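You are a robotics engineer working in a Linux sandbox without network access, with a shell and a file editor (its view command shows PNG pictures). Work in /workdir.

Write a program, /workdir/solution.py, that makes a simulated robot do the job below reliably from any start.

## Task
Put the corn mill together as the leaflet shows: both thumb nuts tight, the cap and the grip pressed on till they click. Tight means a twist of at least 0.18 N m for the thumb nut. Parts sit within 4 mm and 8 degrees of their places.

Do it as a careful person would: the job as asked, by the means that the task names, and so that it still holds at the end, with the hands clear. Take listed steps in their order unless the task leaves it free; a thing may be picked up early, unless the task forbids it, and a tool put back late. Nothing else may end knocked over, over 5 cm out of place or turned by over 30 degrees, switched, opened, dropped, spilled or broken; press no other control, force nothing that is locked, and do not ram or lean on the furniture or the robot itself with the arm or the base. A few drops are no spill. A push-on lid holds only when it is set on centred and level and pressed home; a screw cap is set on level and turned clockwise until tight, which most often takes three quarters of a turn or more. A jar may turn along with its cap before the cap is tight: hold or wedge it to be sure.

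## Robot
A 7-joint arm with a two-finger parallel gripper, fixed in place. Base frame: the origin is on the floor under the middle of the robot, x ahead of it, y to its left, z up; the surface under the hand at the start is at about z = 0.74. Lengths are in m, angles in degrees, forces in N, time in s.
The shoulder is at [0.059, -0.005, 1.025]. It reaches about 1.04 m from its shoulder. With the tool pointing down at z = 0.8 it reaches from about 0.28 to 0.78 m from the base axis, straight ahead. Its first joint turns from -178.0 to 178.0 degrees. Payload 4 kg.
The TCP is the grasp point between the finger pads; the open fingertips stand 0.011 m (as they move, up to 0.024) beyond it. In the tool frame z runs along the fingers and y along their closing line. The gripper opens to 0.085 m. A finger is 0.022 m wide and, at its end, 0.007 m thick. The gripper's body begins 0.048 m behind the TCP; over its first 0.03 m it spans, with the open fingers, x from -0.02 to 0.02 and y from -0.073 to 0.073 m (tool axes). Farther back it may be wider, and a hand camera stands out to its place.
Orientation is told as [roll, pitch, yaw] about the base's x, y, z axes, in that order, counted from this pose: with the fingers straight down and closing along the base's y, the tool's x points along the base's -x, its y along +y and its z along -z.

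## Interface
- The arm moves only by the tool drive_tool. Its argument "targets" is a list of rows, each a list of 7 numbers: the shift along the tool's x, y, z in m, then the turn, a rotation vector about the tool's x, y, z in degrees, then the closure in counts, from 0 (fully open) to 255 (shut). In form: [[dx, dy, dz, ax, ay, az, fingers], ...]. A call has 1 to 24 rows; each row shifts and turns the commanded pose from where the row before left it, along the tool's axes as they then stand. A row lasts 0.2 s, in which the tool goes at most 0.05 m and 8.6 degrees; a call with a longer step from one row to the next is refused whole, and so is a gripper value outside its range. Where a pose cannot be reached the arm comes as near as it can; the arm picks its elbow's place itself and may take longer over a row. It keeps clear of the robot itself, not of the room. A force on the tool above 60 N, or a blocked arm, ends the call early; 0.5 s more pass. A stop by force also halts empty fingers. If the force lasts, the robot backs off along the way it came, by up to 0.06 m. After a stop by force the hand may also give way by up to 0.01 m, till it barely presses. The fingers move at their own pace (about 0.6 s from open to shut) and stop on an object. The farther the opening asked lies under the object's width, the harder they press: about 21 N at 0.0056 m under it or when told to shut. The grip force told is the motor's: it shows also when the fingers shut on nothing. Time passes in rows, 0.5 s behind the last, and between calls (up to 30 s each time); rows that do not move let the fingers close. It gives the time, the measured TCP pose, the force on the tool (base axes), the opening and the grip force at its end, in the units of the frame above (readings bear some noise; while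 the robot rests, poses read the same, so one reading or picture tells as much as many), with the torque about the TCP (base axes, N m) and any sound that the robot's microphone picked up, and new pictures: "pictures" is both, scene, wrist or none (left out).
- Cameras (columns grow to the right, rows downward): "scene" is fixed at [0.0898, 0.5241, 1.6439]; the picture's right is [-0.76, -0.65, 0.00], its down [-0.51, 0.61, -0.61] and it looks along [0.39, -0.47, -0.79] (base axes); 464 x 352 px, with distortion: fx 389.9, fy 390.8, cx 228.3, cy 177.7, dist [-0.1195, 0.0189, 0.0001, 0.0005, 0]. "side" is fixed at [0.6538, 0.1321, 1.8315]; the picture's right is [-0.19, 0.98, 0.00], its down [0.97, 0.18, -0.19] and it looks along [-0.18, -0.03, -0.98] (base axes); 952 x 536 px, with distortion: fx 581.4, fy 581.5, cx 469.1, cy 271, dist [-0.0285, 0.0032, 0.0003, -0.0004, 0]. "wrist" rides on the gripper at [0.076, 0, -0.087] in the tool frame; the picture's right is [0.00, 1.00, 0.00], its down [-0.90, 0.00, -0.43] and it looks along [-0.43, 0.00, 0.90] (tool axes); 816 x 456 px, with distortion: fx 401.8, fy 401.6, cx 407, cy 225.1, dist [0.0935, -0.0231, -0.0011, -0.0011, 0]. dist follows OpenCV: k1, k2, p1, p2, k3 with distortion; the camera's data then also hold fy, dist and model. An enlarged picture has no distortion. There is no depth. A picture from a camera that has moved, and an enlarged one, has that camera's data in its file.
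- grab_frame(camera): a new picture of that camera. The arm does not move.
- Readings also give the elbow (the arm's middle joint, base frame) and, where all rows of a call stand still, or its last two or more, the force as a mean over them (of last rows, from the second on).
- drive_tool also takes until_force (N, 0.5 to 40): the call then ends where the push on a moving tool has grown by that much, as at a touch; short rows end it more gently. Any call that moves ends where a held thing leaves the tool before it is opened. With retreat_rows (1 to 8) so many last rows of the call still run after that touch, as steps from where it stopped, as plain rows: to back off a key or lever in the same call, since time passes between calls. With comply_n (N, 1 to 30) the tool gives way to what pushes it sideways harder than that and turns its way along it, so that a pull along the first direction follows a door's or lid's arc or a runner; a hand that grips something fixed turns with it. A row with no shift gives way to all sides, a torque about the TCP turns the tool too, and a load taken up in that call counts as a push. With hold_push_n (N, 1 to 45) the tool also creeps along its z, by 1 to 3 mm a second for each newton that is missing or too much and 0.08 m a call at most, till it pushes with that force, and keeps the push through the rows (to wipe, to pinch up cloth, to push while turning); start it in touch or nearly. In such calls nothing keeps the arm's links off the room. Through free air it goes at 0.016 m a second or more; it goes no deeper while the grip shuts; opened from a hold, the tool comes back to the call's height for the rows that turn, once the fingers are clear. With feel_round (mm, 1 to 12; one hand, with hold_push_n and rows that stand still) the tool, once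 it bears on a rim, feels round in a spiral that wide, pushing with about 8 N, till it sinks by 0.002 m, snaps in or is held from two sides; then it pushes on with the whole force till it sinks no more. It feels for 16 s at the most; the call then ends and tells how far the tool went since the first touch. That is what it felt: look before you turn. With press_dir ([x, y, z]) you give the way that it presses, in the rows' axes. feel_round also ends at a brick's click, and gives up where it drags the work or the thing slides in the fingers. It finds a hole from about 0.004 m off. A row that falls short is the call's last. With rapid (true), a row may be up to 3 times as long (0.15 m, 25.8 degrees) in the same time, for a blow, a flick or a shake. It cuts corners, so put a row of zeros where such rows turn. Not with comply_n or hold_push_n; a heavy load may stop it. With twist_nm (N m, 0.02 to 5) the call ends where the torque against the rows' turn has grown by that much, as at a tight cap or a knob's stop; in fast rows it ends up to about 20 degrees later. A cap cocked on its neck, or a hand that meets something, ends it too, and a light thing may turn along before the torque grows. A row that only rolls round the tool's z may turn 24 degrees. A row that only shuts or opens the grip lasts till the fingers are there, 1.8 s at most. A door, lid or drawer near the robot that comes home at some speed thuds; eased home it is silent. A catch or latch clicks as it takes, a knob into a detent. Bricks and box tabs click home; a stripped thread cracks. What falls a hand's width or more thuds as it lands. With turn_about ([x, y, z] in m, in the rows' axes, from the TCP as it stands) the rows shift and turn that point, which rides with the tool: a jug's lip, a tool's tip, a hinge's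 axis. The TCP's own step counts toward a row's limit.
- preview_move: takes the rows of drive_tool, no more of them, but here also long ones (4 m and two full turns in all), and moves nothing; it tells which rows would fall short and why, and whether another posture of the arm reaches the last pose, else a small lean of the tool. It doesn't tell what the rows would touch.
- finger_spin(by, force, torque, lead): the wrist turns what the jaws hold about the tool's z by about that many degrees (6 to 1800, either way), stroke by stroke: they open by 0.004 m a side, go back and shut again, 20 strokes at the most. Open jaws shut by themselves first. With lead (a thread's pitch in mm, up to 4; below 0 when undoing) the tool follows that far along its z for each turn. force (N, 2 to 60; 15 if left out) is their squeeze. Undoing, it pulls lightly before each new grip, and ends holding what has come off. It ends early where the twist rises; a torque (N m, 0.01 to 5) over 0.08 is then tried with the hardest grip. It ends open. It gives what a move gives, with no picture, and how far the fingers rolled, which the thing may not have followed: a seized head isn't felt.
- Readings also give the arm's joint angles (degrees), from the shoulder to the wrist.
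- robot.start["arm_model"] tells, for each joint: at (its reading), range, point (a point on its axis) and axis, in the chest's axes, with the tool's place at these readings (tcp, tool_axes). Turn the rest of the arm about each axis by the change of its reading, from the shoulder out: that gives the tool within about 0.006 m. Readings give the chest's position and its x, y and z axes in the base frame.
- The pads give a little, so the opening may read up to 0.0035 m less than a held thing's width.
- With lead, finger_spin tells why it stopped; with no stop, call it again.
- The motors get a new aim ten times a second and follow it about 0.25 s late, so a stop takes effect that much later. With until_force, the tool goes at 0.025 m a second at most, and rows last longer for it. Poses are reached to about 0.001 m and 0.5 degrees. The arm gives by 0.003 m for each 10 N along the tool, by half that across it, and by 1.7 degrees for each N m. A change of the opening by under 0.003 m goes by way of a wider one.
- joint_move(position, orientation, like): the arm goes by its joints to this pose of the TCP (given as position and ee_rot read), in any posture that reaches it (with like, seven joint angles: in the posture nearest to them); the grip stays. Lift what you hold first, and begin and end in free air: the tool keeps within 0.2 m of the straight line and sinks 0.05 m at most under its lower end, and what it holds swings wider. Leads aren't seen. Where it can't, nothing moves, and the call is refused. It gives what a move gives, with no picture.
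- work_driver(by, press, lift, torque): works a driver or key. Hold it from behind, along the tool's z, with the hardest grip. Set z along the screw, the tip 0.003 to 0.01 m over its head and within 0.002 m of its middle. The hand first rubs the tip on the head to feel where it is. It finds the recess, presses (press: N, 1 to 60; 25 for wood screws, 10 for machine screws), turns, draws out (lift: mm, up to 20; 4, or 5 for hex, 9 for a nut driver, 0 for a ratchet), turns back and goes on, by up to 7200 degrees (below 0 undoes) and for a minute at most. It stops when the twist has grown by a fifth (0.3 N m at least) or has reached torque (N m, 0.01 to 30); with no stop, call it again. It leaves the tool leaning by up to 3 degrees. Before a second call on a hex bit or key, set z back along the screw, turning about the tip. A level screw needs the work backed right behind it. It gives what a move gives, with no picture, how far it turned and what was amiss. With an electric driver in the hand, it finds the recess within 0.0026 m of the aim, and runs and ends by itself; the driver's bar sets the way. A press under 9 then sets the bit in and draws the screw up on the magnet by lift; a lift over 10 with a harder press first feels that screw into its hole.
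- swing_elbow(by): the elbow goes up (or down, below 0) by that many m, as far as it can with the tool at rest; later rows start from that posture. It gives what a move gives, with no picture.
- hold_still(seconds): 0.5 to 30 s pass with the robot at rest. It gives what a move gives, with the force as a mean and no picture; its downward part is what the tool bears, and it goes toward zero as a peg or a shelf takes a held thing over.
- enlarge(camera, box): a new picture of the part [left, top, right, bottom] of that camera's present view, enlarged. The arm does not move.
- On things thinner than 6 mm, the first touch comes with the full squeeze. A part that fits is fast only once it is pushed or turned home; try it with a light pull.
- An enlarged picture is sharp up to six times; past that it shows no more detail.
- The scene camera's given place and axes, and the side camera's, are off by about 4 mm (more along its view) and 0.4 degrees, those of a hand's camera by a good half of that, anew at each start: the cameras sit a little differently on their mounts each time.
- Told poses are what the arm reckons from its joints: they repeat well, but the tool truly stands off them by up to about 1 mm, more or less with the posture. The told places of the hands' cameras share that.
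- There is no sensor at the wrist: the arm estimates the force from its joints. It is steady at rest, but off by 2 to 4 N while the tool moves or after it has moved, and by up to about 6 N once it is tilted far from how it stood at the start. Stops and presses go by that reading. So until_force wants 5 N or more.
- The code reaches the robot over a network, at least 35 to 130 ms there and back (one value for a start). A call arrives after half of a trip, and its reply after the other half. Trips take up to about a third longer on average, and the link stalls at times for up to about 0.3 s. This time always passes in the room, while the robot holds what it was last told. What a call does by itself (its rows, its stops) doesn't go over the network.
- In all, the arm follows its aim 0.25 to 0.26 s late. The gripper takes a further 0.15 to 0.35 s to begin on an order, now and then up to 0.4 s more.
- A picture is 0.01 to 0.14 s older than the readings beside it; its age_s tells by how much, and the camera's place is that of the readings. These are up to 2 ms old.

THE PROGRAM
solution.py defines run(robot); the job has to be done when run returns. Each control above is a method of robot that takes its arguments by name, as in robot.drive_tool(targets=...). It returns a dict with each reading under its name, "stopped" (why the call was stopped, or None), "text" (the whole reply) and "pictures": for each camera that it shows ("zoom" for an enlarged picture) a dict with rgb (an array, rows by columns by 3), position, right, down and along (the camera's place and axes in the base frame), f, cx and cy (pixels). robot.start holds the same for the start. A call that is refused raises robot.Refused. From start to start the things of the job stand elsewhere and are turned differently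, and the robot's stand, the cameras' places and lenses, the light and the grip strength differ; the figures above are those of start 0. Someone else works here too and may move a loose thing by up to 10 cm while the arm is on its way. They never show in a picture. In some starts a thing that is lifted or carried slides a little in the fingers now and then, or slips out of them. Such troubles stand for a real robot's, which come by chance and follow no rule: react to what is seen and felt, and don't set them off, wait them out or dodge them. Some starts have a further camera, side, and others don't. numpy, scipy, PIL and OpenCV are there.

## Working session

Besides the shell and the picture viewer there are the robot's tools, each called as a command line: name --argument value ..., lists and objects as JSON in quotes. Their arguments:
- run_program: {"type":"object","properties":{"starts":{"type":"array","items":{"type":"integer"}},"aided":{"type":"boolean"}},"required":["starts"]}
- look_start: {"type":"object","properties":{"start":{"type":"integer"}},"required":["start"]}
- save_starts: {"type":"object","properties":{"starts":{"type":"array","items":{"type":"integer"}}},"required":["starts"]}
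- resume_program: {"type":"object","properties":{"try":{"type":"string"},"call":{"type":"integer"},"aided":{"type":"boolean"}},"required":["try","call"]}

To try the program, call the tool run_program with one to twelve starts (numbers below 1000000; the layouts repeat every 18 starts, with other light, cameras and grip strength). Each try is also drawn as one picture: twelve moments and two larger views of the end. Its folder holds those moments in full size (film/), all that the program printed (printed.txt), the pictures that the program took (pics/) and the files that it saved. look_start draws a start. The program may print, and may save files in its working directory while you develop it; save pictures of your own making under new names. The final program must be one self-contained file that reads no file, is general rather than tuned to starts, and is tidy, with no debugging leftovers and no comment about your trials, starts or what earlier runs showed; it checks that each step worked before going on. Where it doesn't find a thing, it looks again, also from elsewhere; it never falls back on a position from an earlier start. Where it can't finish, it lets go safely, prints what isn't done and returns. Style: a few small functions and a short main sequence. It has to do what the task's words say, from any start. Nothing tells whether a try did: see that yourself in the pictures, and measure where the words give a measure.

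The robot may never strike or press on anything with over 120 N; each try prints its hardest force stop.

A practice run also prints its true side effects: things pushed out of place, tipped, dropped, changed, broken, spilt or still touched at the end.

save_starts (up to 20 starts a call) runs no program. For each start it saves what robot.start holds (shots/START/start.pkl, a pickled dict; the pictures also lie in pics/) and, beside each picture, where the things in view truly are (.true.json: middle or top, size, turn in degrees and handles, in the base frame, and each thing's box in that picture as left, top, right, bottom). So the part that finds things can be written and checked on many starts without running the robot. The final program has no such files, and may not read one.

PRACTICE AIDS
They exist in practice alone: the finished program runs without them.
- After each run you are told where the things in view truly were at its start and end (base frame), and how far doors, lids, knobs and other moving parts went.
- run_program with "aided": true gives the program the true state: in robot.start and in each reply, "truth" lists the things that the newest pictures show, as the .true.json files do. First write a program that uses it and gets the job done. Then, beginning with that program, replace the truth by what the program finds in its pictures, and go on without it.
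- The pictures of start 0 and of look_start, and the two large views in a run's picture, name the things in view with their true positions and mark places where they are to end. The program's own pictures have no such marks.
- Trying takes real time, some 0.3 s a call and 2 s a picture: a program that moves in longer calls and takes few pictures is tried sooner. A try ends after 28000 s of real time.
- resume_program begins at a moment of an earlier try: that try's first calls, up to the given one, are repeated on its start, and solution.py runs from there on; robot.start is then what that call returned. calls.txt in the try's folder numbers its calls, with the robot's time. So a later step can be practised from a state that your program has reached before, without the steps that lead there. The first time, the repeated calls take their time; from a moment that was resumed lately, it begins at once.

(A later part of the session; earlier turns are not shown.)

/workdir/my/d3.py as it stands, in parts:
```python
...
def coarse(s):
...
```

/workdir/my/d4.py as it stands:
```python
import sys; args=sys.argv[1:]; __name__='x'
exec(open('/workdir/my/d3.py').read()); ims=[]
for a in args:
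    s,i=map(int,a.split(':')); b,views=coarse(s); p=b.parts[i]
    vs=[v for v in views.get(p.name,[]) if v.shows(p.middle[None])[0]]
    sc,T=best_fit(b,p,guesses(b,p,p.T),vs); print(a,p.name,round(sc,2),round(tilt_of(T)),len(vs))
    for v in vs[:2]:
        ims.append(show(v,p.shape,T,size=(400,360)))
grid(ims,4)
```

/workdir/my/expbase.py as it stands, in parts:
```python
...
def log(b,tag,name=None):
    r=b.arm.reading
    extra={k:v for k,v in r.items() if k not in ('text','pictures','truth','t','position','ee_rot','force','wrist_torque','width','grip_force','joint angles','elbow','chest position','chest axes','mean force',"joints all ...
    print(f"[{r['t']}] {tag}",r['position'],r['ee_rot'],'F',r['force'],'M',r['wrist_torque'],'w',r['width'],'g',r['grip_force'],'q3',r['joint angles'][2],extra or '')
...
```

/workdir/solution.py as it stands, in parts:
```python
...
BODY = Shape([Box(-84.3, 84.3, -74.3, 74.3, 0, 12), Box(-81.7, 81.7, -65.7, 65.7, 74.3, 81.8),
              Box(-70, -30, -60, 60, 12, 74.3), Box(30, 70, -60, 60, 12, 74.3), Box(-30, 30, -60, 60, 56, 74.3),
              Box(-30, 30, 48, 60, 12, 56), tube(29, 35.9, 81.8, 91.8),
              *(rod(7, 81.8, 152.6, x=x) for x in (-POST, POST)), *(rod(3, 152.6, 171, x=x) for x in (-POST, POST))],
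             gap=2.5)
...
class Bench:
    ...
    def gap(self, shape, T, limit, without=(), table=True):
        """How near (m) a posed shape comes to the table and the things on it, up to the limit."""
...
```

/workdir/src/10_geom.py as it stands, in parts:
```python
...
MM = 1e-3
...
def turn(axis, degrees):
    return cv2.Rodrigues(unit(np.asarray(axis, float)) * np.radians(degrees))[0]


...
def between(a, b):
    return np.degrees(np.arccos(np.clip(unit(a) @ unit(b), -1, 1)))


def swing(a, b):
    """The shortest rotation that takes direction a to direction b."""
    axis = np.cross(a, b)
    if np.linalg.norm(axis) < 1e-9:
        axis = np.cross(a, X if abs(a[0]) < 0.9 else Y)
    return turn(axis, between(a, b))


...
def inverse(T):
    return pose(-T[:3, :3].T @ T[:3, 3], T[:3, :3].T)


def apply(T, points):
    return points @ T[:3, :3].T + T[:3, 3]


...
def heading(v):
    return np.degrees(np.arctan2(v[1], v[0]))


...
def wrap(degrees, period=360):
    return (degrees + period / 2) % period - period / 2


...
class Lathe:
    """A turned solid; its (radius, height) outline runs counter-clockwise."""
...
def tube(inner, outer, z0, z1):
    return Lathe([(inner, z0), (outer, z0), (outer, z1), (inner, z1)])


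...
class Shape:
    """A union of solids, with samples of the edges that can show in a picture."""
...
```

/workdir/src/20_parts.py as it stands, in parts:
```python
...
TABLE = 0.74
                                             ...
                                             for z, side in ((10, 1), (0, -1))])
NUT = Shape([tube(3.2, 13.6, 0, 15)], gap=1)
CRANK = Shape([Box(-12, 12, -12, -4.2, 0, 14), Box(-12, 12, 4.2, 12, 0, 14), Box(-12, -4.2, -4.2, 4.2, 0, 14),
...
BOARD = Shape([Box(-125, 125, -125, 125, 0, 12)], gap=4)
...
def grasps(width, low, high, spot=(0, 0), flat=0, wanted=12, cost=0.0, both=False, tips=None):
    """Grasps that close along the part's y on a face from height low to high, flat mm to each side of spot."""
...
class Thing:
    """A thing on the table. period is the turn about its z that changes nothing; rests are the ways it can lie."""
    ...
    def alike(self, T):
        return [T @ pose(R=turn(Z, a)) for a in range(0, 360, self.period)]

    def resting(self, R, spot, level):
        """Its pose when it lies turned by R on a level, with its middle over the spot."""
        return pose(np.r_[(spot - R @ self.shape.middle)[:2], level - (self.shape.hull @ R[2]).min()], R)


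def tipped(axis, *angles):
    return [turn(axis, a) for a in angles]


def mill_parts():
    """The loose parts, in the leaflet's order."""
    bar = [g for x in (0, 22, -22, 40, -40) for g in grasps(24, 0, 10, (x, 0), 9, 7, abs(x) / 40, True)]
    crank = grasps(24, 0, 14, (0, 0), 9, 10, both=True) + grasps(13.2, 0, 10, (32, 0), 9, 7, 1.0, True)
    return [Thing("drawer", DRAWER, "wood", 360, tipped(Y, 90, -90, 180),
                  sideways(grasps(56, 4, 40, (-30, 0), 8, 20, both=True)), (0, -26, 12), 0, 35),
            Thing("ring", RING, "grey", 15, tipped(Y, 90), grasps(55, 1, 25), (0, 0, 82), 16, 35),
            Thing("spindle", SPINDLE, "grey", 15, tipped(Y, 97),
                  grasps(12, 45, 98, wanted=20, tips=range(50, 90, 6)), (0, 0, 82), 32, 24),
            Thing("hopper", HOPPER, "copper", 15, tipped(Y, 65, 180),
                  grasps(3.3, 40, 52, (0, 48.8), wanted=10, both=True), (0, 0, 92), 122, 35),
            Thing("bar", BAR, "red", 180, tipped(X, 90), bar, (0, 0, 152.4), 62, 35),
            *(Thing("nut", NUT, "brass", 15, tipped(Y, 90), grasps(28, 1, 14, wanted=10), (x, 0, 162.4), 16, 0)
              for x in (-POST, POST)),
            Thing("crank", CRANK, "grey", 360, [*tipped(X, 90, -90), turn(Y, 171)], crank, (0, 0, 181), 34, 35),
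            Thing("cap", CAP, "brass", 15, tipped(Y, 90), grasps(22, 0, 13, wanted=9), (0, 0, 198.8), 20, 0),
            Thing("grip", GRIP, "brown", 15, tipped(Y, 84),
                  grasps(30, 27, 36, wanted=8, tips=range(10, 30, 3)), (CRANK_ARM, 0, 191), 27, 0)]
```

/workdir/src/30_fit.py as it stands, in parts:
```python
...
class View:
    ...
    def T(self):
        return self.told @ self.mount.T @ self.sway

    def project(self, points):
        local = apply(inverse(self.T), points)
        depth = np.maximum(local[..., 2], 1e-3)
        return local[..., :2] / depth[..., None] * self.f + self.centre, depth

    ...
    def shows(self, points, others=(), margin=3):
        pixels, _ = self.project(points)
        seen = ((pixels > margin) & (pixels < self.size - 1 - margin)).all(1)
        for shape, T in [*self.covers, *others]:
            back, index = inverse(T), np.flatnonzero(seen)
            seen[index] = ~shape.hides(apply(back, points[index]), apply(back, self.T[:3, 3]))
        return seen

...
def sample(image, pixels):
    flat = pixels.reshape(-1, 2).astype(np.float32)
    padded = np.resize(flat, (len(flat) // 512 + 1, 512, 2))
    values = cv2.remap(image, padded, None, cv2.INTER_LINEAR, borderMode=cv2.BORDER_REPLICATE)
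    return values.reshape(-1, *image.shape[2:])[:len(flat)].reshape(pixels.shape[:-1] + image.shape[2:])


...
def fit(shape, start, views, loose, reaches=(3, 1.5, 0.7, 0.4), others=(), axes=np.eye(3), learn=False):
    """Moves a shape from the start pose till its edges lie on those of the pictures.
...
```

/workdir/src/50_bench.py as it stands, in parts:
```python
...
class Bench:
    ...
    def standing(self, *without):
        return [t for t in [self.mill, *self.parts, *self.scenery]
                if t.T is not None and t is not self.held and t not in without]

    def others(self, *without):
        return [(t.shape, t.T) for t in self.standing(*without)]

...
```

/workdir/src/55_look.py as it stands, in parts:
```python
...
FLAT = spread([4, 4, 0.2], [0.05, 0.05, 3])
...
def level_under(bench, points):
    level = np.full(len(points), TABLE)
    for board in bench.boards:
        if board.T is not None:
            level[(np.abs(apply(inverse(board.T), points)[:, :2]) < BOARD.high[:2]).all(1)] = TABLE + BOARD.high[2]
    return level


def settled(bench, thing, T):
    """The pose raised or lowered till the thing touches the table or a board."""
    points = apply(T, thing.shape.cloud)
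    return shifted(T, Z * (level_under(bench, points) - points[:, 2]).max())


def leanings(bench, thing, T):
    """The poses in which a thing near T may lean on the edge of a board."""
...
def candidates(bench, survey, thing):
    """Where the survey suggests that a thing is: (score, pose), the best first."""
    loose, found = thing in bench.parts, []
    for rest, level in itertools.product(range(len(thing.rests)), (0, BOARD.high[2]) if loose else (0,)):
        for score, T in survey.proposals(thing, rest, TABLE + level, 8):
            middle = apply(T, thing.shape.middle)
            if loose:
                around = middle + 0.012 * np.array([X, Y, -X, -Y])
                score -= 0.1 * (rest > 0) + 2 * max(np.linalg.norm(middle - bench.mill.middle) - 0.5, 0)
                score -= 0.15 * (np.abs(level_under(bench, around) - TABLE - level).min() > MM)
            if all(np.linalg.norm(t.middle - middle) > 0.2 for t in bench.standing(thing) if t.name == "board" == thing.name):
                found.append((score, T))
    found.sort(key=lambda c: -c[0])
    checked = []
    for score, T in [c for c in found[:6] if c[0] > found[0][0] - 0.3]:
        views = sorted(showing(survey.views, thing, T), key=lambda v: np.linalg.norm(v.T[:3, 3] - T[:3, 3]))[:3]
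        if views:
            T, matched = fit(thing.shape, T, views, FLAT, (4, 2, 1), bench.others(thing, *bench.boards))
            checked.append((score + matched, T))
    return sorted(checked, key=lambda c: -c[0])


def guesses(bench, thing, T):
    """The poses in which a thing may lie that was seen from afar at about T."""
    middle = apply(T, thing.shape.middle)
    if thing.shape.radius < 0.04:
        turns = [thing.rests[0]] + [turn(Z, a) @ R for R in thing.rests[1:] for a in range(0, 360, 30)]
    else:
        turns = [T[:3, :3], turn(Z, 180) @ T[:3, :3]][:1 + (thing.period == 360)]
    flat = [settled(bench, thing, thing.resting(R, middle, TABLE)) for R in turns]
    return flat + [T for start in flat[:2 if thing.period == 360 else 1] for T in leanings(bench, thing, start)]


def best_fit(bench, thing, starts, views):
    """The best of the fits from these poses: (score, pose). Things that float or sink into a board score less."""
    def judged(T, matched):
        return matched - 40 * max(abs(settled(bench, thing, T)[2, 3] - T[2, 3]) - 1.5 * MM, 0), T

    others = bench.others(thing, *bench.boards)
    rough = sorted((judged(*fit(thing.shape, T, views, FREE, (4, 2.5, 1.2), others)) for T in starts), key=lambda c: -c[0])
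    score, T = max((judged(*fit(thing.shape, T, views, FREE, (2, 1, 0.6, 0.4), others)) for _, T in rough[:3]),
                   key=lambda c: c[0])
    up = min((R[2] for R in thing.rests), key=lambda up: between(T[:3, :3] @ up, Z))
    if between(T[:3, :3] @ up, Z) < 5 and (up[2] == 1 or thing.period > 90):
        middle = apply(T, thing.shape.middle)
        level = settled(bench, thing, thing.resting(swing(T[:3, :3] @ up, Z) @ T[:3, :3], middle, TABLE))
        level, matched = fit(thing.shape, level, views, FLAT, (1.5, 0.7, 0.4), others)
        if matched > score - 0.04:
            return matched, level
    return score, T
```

View /workdir/my/m.png

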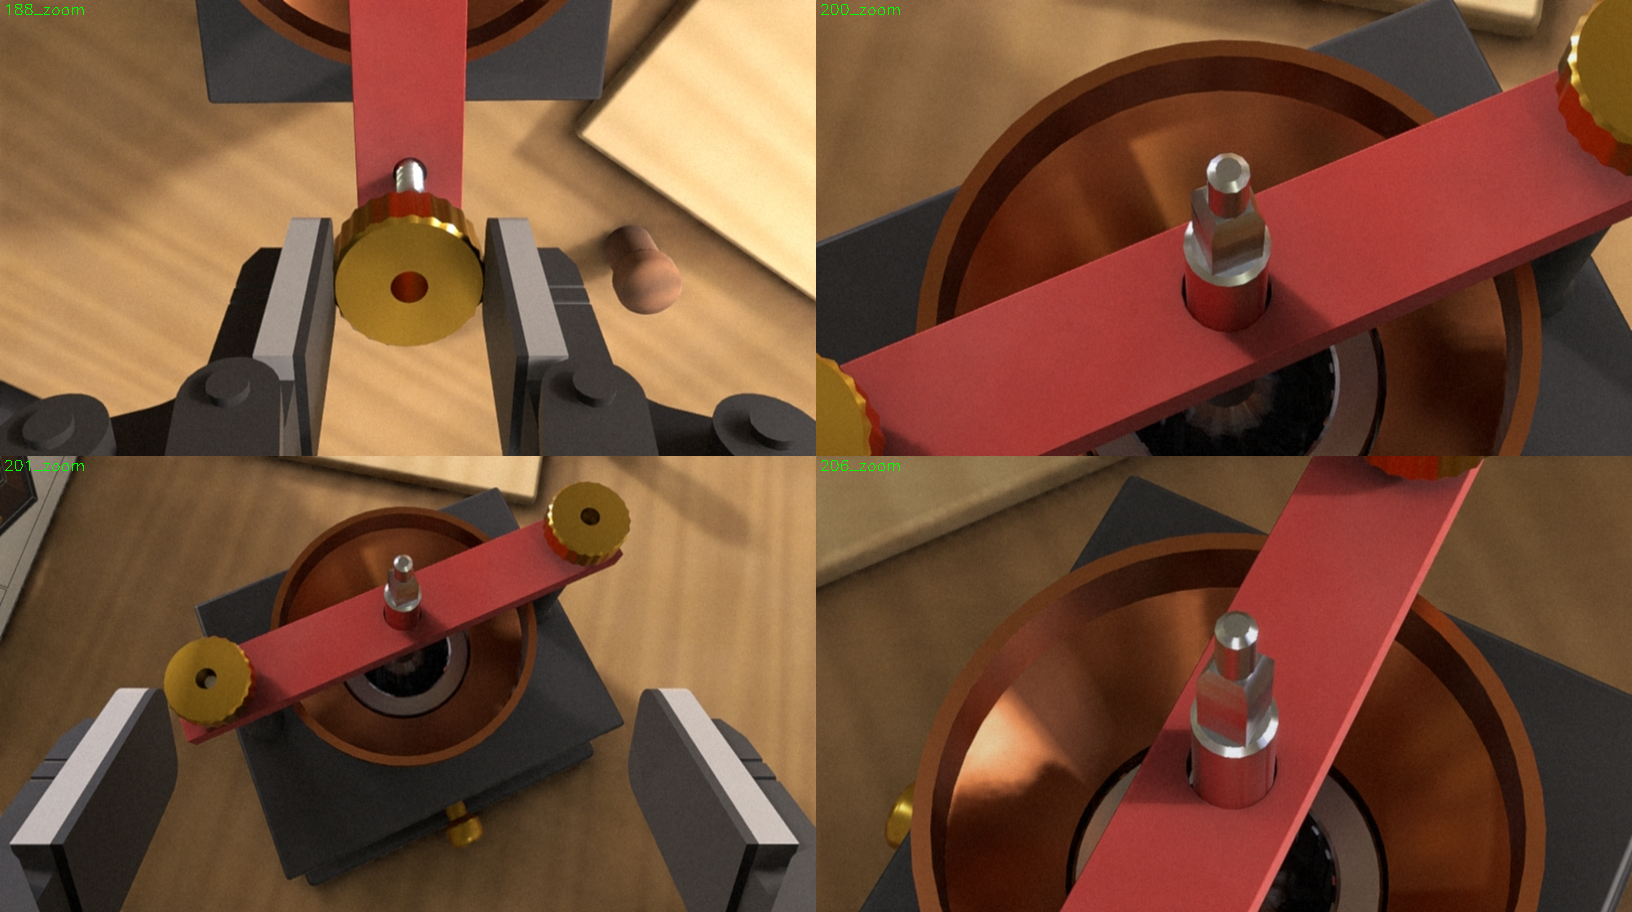

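```bash
cd /workdir && python3 - <<'E'
p='src/20_parts.py'; s=open(p).read()
s=s.replace('NUT = Shape([tube(3.2, 13.6, 0, 15)], gap=1)','NUT = Shape([Lathe([(3.3, 0), (8, 0), (8, 4.8), (13.6, 4.8), (13.6, 14.4), (13.1, 15.5), (3.3, 15.5)])], gap=1)')
s=s.replace('Thing("nut", NUT, "brass", 15, tipped(Y, 90), grasps(28, 1, 14, wanted=10)','Thing("nut", NUT, "brass", 15, tipped(Y, 90, 180), grasps(28, 5, 15, wanted=10)')
open(p,'w').write(s)
p='src/55_look.py'; s=open(p).read()
s=s.replace('''            level[(np.abs(apply(inverse(board.T), points)[:, :2]) < BOARD.high[:2]).all(1)] = TABLE + BOARD.high[2]
''','''            over = (np.abs(apply(inverse(board.T), points)[:, :2]) < BOARD.high[:2] - MM).all(1)
            level[over] = TABLE + BOARD.high[2]
''')
s=s.replace('''def settled(''','''def levels_near(bench, spot):
    return np.unique(level_under(bench, spot + 0.012 * np.array([X, Y, -X, -Y])))


def settled(''')
s=s.replace('''                around = middle + 0.012 * np.array([X, Y, -X, -Y])
''','').replace("np.abs(level_under(bench, around) - TABLE - level).min()","np.abs(levels_near(bench, middle) - TABLE - level).min()")
s=s.replace('''    flat = [settled(bench, thing, thing.resting(R, middle, TABLE)) for R in turns]
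    return flat + [T for start in flat[:2 if thing.period == 360 else 1] for T in leanings(bench, thing, start)]
''','''    flat = [thing.resting(R, middle, level) for level in levels_near(bench, middle) for R in turns]
    return flat + [T for start in flat[:1 + (thing.period == 360)] for T in leanings(bench, thing, start)]
''')
s=s.replace('''        turns = [thing.rests[0]] + [turn(Z, a) @ R for R in thing.rests[1:] for a in range(0, 360, 30)]
''','''        turns = [turn(Z, a) @ R for R in thing.rests for a in range(0, 360, 360 if abs(R[2, 2]) > 0.99 else 30)]
''')
s=s.replace('''        return matched - 40 * max(abs(settled(bench, thing, T)[2, 3] - T[2, 3]) - 1.5 * MM, 0), T
''','''        gap = bench.gap(thing.shape, T, 0.02, [t for t in bench.standing() if t not in bench.boards])
        return matched - 40 * max(abs(gap) - 2 * MM, 0), T
''')
s=s.replace('''        level = settled(bench, thing, thing.resting(swing(T[:3, :3] @ up, Z) @ T[:3, :3], middle, TABLE))
        level, matched = fit(thing.shape, level, views, FLAT, (1.5, 0.7, 0.4), others)
        if matched > score - 0.04:
            return matched, level
''','''        level = min(levels_near(bench, middle), key=lambda z: abs(z - apply(T, thing.shape.hull)[:, 2].min()))
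        flat = thing.resting(swing(T[:3, :3] @ up, Z) @ T[:3, :3], middle, level)
        flat, matched = fit(thing.shape, flat, views, FLAT, (1.5, 0.7, 0.4), others)
        if matched > score - 0.04:
            return matched, flat
''')
open(p,'w').write(s)
E
rm -f my/m.png; python3 my/d4.py 24:0 31:0 34:2 24:2 31:7 33:7 18:1 18:9
```

```text
24:0 drawer 0.53 0 2
31:0 drawer 0.5 0 2
34:2 spindle 0.46 0 2
24:2 spindle 0.48 0 2
31:7 crank 0.58 0 2
33:7 crank 0.6 0 2
18:1 ring 0.77 0 2
18:9 grip 0.66 83 2
```

View /workdir/my/m.png

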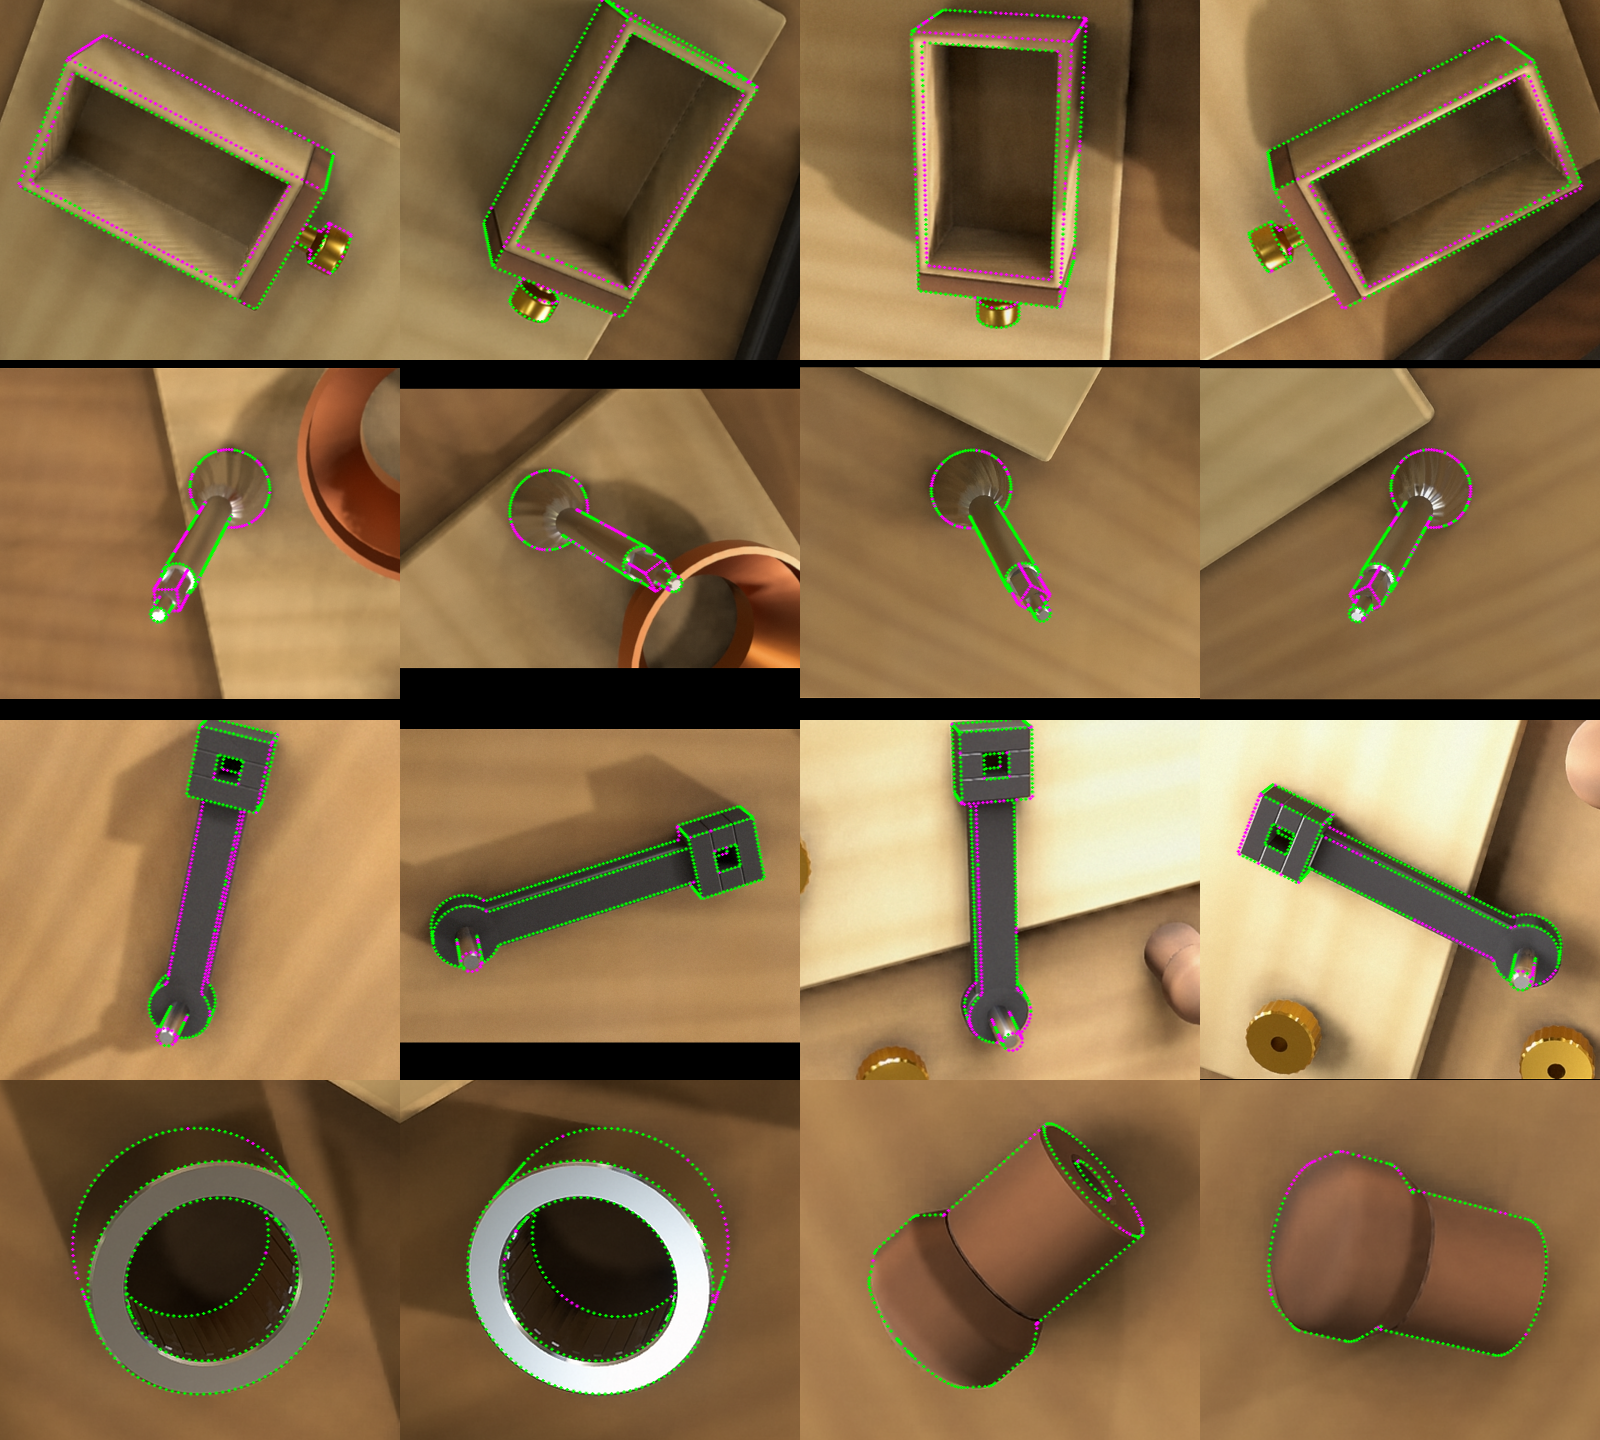

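```bash
cd /workdir && cat runs/012_start12/printed.txt | cut -c1-330 | tail -32; grep -h -i "stop\|left the" runs/00[5-9]*/printed.txt runs/013*/printed.txt | cut -c1-260 | sort | uniq | head -20; head -c 1500 runs/012_start12/calls.txt; tail -5 runs/012_start12/calls.txt | cut -c1-400
```

```text
None
[469.1] loosened [0.603, 0.1413, 0.9339] [0.3, 0.0, -55.4] F [-0.6, 2.2, -0.4] M [-0.15, 0.08, 0.12] w 0.0268 g 39.2 q3 -76.8 
     [([0.603, 0.141, 0.91], -161.0, 0)]
[475.2] gripped [0.6033, 0.1414, 0.934] [0.0, 0.0, 84.2] F [1.0, 1.7, -0.1] M [-0.34, -0.02, 0.1] w 0.0281 g 39.6 q3 60.5 
None
[478.9] loosened [0.6031, 0.1412, 0.9352] [0.2, -0.1, -55.5] F [-0.3, 0.9, 0.3] M [-0.23, 0.01, 0.11] w 0.0276 g 39.5 q3 -66.6 
     [([0.603, 0.141, 0.911], 58.0, 0)]
[483.5] screwed [0.6033, 0.1414, 0.934] [-0.1, 0.2, 84.3] F [0.8, -0.4, 0.4] M [-0.12, 0.15, 0.15] w 0.0276 g 39.5 q3 68.1 
     [([0.603, 0.141, 0.91], -162.0, 0)]
[491.5] screwed [0.6032, 0.142, 0.9335] [-0.1, 0.3, -91.6] F [0.9, 0.5, 0.8] M [-0.32, 0.05, -0.02] w 0.0271 g 39.8 q3 -36.5 {'stopped in row 3': 'the torque grew by the amount asked; the commanded pose is now the measured one'}
     [([0.603, 0.141, 0.91], 162.0, 0)]
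[501.0] spin 0.2 [0.6039, 0.1408, 0.9331] [-0.3, -0.1, 148.8] F [1.2, 2.0, 0.5] M [-0.36, 0.1, 0.11] w 0.0413 g 0.1 q3 -0.2 {'fingers rolled': 120.0, 'strokes': 2}
None
     [([0.603, 0.141, 0.91], 42.0, 0)]
[515.9] spin 0.25 [0.6031, 0.1415, 0.9331] [0.0, -0.3, 127.1] F [-0.3, 1.5, 0.0] M [-0.2, -0.25, 0.09] w 0.0413 g 0.1 q3 5.6 {'fingers rolled': 41.0, 'strokes': 2}
the twist at the wrist rose to the torque asked for
     [([0.603, 0.141, 0.909], -8.0, 0)]
[527.7] spin 0.3 [0.603, 0.142, 0.9331] [-0.1, -0.4, 119.0] F [0.4, 0.1, -0.4] M [0.2, 0.07, -0.07] w 0.0413 g 0.1 q3 7.7 {'fingers rolled': 2.0, 'strokes': 2}
the twist at the wrist rose to the torque asked for
     [([0.603, 0.141, 0.909], -16.0, 0)]
[539.5] spin 0.4 [0.6027, 0.1431, 0.9334] [-0.1, -0.4, 111.1] F [1.0, 0.9, 0.1] M [-0.04, 0.15, -0.07] w 0.0413 g 0.0 q3 9.7 {'fingers rolled': 1.0, 'strokes': 2}
the twist at the wrist rose to the torque asked for
     [([0.603, 0.141, 0.909], -22.0, 0)]
[557.5] spin 0.6 [0.6032, 0.1412, 0.9329] [-0.3, -0.5, 112.0] F [0.2, 0.5, -0.6] M [0.01, 0.09, -0.02] w 0.0413 g 0.1 q3 10.4 {'fingers rolled': 120.0, 'strokes': 3}
None
     [([0.603, 0.141, 0.909], -23.0, 0)]
[575.6] spin 0.9 [0.603, 0.1416, 0.9325] [-0.1, -0.4, 112.0] F [1.1, 1.2, 0.0] M [-0.3, 0.29, 0.05] w 0.0413 g 0.0 q3 11.3 {'fingers rolled': 120.0, 'strokes': 3}
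None
     [([0.603, 0.141, 0.909], -24.0, 0)]
[592.2] spin 1.4 [0.6033, 0.1408, 0.9327] [-0.5, -0.5, 112.8] F [0.9, 1.2, 0.2] M [-0.12, 0.19, 0.07] w 0.0413 g 0.1 q3 11.7 {'fingers rolled': 120.0, 'strokes': 3}
None
     [([0.603, 0.141, 0.909], -25.0, 0)]
['stopped', 'text', 't', 'position', 'ee_rot', 'force', 'wrist_torque', 'width', 'grip_force', 'joint angles', 'elbow', "joints allow a turn about the tool's z of", 'chest position', 'chest axes', 'stopped in row 11', 'pictures']
['stopped', 'text', 't', 'position', 'ee_rot', 'force', 'wrist_torque', 'width', 'grip_force', 'joint angles', 'elbow', 'chest position', 'chest axes', 'taken', 'truth', 'pictures', 'arm_model']
[113.4] down [0.5482, 0.1025, 0.9202] [-0.3, 0.8, 110.0] F [0.2, 0.4, -0.3] M [-0.11, 0.15, 0.15] w 0.012 g 40.4 q3 33.8 {'stopped in row 17': "the force on the tool changed by as much as was asked; the commanded pose now lies on the row's line, as far along a
[147.1] down [0.4998, 0.1052, 0.8944] [-1.4, -23.1, -84.3] F [0.2, 1.6, 1.4] M [-0.41, 0.2, 0.0] w 0.0032 g 35.0 q3 -4.7 {'stopped in row 13': "the force on the tool changed by as much as was asked; the commanded pose now lies on the row's line, as far along a
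[169.3] down [0.5488, 0.1029, 0.9182] [-0.4, -0.3, -144.2] F [0.0, 0.1, -1.7] M [-0.26, -0.09, 0.05] w 0.024 g 39.8 q3 -2.7 {'stopped in row 14': "the force on the tool changed by as much as was asked; the commanded pose now lies on the row's line, as far alon
[199.6] down [0.6028, 0.1409, 0.9378] [-0.5, -0.3, -144.5] F [0.4, 0.3, 0.5] M [-0.14, 0.39, -0.03] w 0.0281 g 39.7 q3 -0.5 {'stopped in row 5': "the force on the tool changed by as much as was asked; the commanded pose now lies on the row's line, as far along
[36.3] lift [0.6736, 0.0085, 0.8613] [-0.6, -0.3, 80.9] F [-1.1, -0.4, -0.6] M [0.16, -0.38, -0.09] w 0.0156 g 2.5 q3 56.8 {'stopped in row 8': 'the held thing left the tool; the commanded pose is now the measured one'}
[38.4] lift [0.651, 0.1097, 0.8661] [-0.6, -0.1, 99.7] F [1.5, 0.0, 0.1] M [-0.04, 0.38, -0.05] w 0.0148 g 2.3 q3 48.4 {'stopped in row 9': 'the held thing left the tool; the commanded pose is now the measured one'}
[416.4] down [0.4939, 0.0644, 0.943] [1.8, 0.9, -145.0] F [-0.2, 1.0, 1.4] M [-0.12, -0.01, 0.07] w 0.0276 g 39.8 q3 -50.1 {'stopped in row 5': "the force on the tool changed by as much as was asked; the commanded pose now lies on the row's line, as far along 
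[544.9] down [0.5502, 0.1042, 0.9472] [0.3, -0.9, -144.1] F [0.2, 1.0, 0.1] M [-0.25, -0.11, 0.02] w 0.024 g 39.8 q3 3.4 {'stopped in row 18': "the force on the tool changed by as much as was asked; the commanded pose now lies on the row's line, as far along a
[571.9] down [0.548, 0.103, 0.966] [0.4, -2.0, 171.3] F [0.2, 1.3, 1.4] M [-0.12, 0.03, -0.09] w 0.0221 g 39.4 q3 12.7 {'stopped in row 11': "the force on the tool changed by as much as was asked; the commanded pose now lies on the row's line, as far along as 
[574.3] press [0.5481, 0.1027, 0.9647] [0.4, -1.8, 171.2] F [0.9, 1.5, -0.8] M [-0.25, 0.08, -0.13] w 0.0221 g 39.8 q3 12.7 {'heard': 'snap', 'stopped in row 7': "the force on the tool changed by as much as was asked; the commanded pose now lies on the row's l
[576.3] press [0.5481, 0.1029, 0.9648] [0.5, -2.2, 171.2] F [0.6, 1.4, 0.7] M [-0.26, 0.15, 0.09] w 0.0221 g 39.7 q3 12.7 {'stopped in row 7': "the force on the tool changed by as much as was asked; the commanded pose now lies on the row's line, as far along a
[578.5] press [0.548, 0.1029, 0.9648] [0.5, -2.2, 171.2] F [0.7, 1.5, 0.8] M [-0.16, 0.15, 0.04] w 0.0221 g 39.7 q3 12.6 {'stopped in row 7': "the force on the tool changed by as much as was asked; the commanded pose now lies on the row's line, as far along as
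[58.4] pushed [0.4929, 0.1821, 0.7862] [0.0, 0.1, -54.6] F [0.9, 2.9, 0.8] M [-0.43, 0.24, 0.07] w 0.0 g 30.1 q3 -53.7 {'stopped in row 19': "the force on the tool changed by as much as was asked; the commanded pose now lies on the row's line, as far along as 
[605.2] down [0.4718, 0.0492, 0.9783] [0.7, 0.8, -143.7] F [-0.3, 0.5, 0.9] M [-0.12, 0.09, 0.27] w 0.03 g 39.4 q3 -48.1 {'heard': 'snap', 'stopped in row 15': "the force on the tool changed by as much as was asked; the commanded pose now lies on the row's lin
[607.2] press [0.4717, 0.0492, 0.9783] [0.7, 0.8, -143.7] F [-0.3, 0.5, 0.7] M [-0.05, 0.2, 0.05] w 0.03 g 39.9 q3 -48.0 {'stopped in row 6': "the force on the tool changed by as much as was asked; the commanded pose now lies on the row's line, as far along as
[609.1] press [0.4719, 0.0493, 0.9783] [0.7, 0.8, -143.7] F [0.3, 0.6, 0.6] M [-0.03, 0.27, 0.05] w 0.03 g 39.2 q3 -48.0 {'stopped in row 6': "the force on the tool changed by as much as was asked; the commanded pose now lies on the row's line, as far along as
[611.0] press [0.4716, 0.0493, 0.9783] [0.7, 0.8, -143.7] F [0.3, 0.3, 0.7] M [-0.18, 0.26, 0.1] w 0.03 g 40.2 q3 -47.9 {'stopped in row 6': "the force on the tool changed by as much as was asked; the commanded pose now lies on the row's line, as far along as 
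[88.6] down [0.5476, 0.1025, 0.8546] [-0.2, 0.6, -144.4] F [0.8, 1.3, -1.1] M [-0.15, -0.05, -0.01] w 0.054 g 39.4 q3 -38.7 {'stopped in row 9': "the force on the tool changed by as much as was asked; the commanded pose now lies on the row's line, as far along
1 1.4 s drive_tool
2 13.4 s joint_move
3 13.6 s enlarge
4 15.5 s drive_tool
5 15.6 s enlarge
6 18.3 s drive_tool
7 18.4 s enlarge
8 21.1 s drive_tool
9 21.2 s enlarge
10 26.4 s drive_tool
11 26.5 s enlarge
12 27.6 s drive_tool
13 28.4 s drive_tool
14 29.2 s drive_tool
15 30.0 s drive_tool
16 30.8 s drive_tool
17 31.6 s drive_tool
18 32.6 s drive_tool
19 34.5 s drive_tool
20 35.7 s drive_tool
21 38.9 s drive_tool
22 39.1 s enlarge
23 40.1 s drive_tool
24 40.9 s drive_tool
25 41.7 s drive_tool
26 42.5 s drive_tool
27 46.1 s drive_tool
28 47.3 s drive_tool
29 48.7 s drive_tool
30 48.8 s enlarge
31 49.0 s grab_frame
32 52.6 s drive_tool
33 53.8 s drive_tool
34 58.4 s drive_tool
35 59.2 s drive_tool
36 60.6 s drive_tool
37 60.7 s grab_frame
38 67.0 s drive_tool
39 67.1 s enlarge
40 69.0 s drive_tool
41 69.8 s drive_tool
42 70.5 s drive_tool
43 71.3 s drive_tool
44 72.2 s drive_tool
45 73.0 s drive_tool
46 74.2 s drive_tool
47 76.0 s drive_tool
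48 77.2 s drive_tool
49 81.0 s drive_tool
50 81.1 s enlarge
51 82.2 s drive_tool
52 83.0 s drive_tool
53 83.8 s drive_tool
54 84.5 s drive_tool
55 85.4 s drive_tool
56 86.2 s drive_tool
57 88.6 s drive_tool
58 89.8 s drive_tool
59 91.2 s drive_tool
60 91.3 s enlarge
61 91.5 s grab_frame
62 95.7 s drive_tool
63 95.8 s enlarge
64 96.9 s drive_tool
65 98.1 s drive_tool
66 99.3 s drive_tool
67 100.5 s drive_tool
68 104.9 s drive_tool
69 105.0 s enlarge
70 106.1 s drive_tool
71 106.9 s drive_tool
72 107.7 s drive_tool
73 108.5 s drive_tool
74 109241 557.6 s grab_frame
242 575.6 s finger_spin
243 575.7 s grab_frame
244 592.2 s finger_spin
245 592.3 s grab_frame
```

```bash
cd /workdir && cat >> src/55_look.py <<'E'


def openness(bench, T, views):
    """How unlike the wall beside it the drawer's opening looks, if the mill stands at T; None if that side is unseen."""
    def face(*xs):
        return apply(T, np.array([(x, -60.5, z) for x in xs for z in range(18, 44, 4)]) * MM)

    contrasts = []
    for view in views:
        colours = []
        for points in (face(-20, -10, 0, 10, 20), face(-55, -45, -38, 38, 45, 55)):
            seen = view.shows(points, [(BODY, T), *bench.others(bench.mill)])
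            if seen.mean() > 0.4 and between(view.T[:3, 3] - points[0], -T[:3, 1]) < 78:
                colours.append(np.log(np.median(sample(view.rgb, view.project(points[seen])[0]), 0) + 8.0))
        if len(colours) == 2:
            contrasts.append(colours[1][0] - colours[0][0])
    return np.median(contrasts) if contrasts else None
E
cat > my/d6.py <<'E'
import sys; __name__='x'
exec(open('/workdir/my/d3.py').read())
for s in range(18,36):
    b,views=coarse(s); t=[t for t in b.truth if t['name']=='mill body'][0]
    T=min(b.mill.alike(b.mill.T),key=lambda T:abs(wrap(heading(T[:3,0])-t['yaw'])))
    print(s,(T[:3,3]-t['centre'])[:2].round(4),round(wrap(heading(T[:3,0])-t['yaw']),1),*[[None if o is None else round(float(o),2) for o in (openness(b,TT,[v]) for v in views['mill']+views['survey'])] for TT in b.mill.alike(T)],pm(b.mount))
E
python3 my/d6.py | sed 's/None/-/g;s/array//g'
```

```text
18 [ 0.0005 -0.0002] -0.1 [-, 1.07, -, -, -, -, -] [-, -, -, -, -, -, -] (([-0.43,  1.28,  1.84]), ([-0.03,  0.06, -0.19]))
19 [-0.0001 -0.0005] 0.3 [-, 0.92, -, -, 0.82, 1.05, -] [0.03, -, -, -, -, -, -] (([-0.52, -0.06, -0.31]), ([-0.12, -0.03,  0.04]))
20 [ 0.0007 -0.001 ] -0.3 [-, -, -, -, -, -, -] [-0.01, -, -0.03, -, -, -, -] (([-0.  ,  1.78, -1.49]), ([-0.04, -0.16, -0.14]))
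21 [ 0.0003 -0.0013] 0.2 [-, 0.96, -, 1.05, 0.86, -, 0.77] [-, -, -, -, -, -, -] (([ 0.82, -1.52,  1.76]), ([0.28, 0.06, 0.14]))
22 [0. 0.] 0.1 [-, 0.91, -, -, -, 0.83, -] [-, -, -, -, -, -, -] (([0.54, 2.22, 4.28]), ([0.04, 0.2 , 0.11]))
23 [-0.0006  0.0003] -0.5 [-, 0.66, 0.7, -, -, -, -] [-, -, -, -, -, -, -] (([-0.69,  0.72, -1.34]), ([0.18, 0.18, 0.02]))
24 [ 0.0004 -0.0005] 0.3 [-, 1.14, -, -, -, 1.01, -] [-0.03, -, 0.06, -, -, -, -] (([1.95, 0.56, 1.11]), ([ 0.18, -0.25,  0.28]))
25 [ 0.0011 -0.0017] -0.4 [-, 0.87, -, -, -, 0.67, 0.87] [-, -, -, -, -, -, -] (([-0.35,  1.03, -2.41]), ([-0.17,  0.02, -0.07]))
26 [0.001  0.0002] 0.0 [-, 1.16, -, -, -, -, -] [-0.08, -, -, -, -, -, -] (([ 1.39, -1.83, -3.72]), ([ 0.05,  0.27, -0.25]))
27 [-0.0005 -0.0002] -0.3 [-, 0.93, -, -, -, -, -] [-, -, -, -, -, -, -] (([-0.16,  0.48, -0.97]), ([ 0.13, -0.02,  0.  ]))
28 [ 0.0004 -0.0008] -0.4 [-, 0.77, -, 0.41, -, -, -] [-0.03, -, -, -, -, -0.03, -] (([-0.76,  1.36,  1.99]), ([-0.26,  0.19,  0.09]))
29 [ 0.0007 -0.0002] 0.5 [-, 0.88, -, -, -, -, -] [-, -, -, -, -, -, -] (([-1.66, -0.13,  1.77]), ([ 0.01, -0.07,  0.22]))
30 [-0.0012  0.0015] 0.4 [-, 0.93, 0.66, -, -, -, -] [-0.07, -, -, -, -0.06, -, -] (([ 2.23, -0.19, -0.34]), ([ 0.1 , -0.  ,  0.17]))
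31 [-0.0002 -0.0004] -0.4 [-, -, -, -, -, -, -] [-0.05, -, -, -, -, -, -] (([ 2.2 , -0.13,  2.83]), ([ 0.  ,  0.28, -0.13]))
32 [-0.0001 -0.0003] 0.2 [-, 0.84, 0.73, -, -, 0.79, -] [-, -, -, -, -, -, -] (([0.46, 0.29, 5.31]), ([0.01, 0.12, 0.14]))
33 [ 0.0004 -0.0015] -0.2 [-, 1.06, -, 0.65, -, 0.67, 0.75] [-, -, -, -, -, -, -] (([-1.78,  2.61, -2.64]), ([-0.01,  0.16, -0.21]))
34 [0.0002 0.0002] -0.2 [-, 0.93, -, -, -, -, -] [-, -, -, -, -, -, -] (([ 0.01, -0.55,  1.41]), ([ 0.08, -0.15, -0.09]))
35 [-0.0007  0.0007] -0.4 [-, 0.82, -, -, -, 0.73, -] [-, -, -, -, -, -, -] (([-2.29, -0.4 , -0.98]), ([-0.14,  0.01, -0.04]))
```

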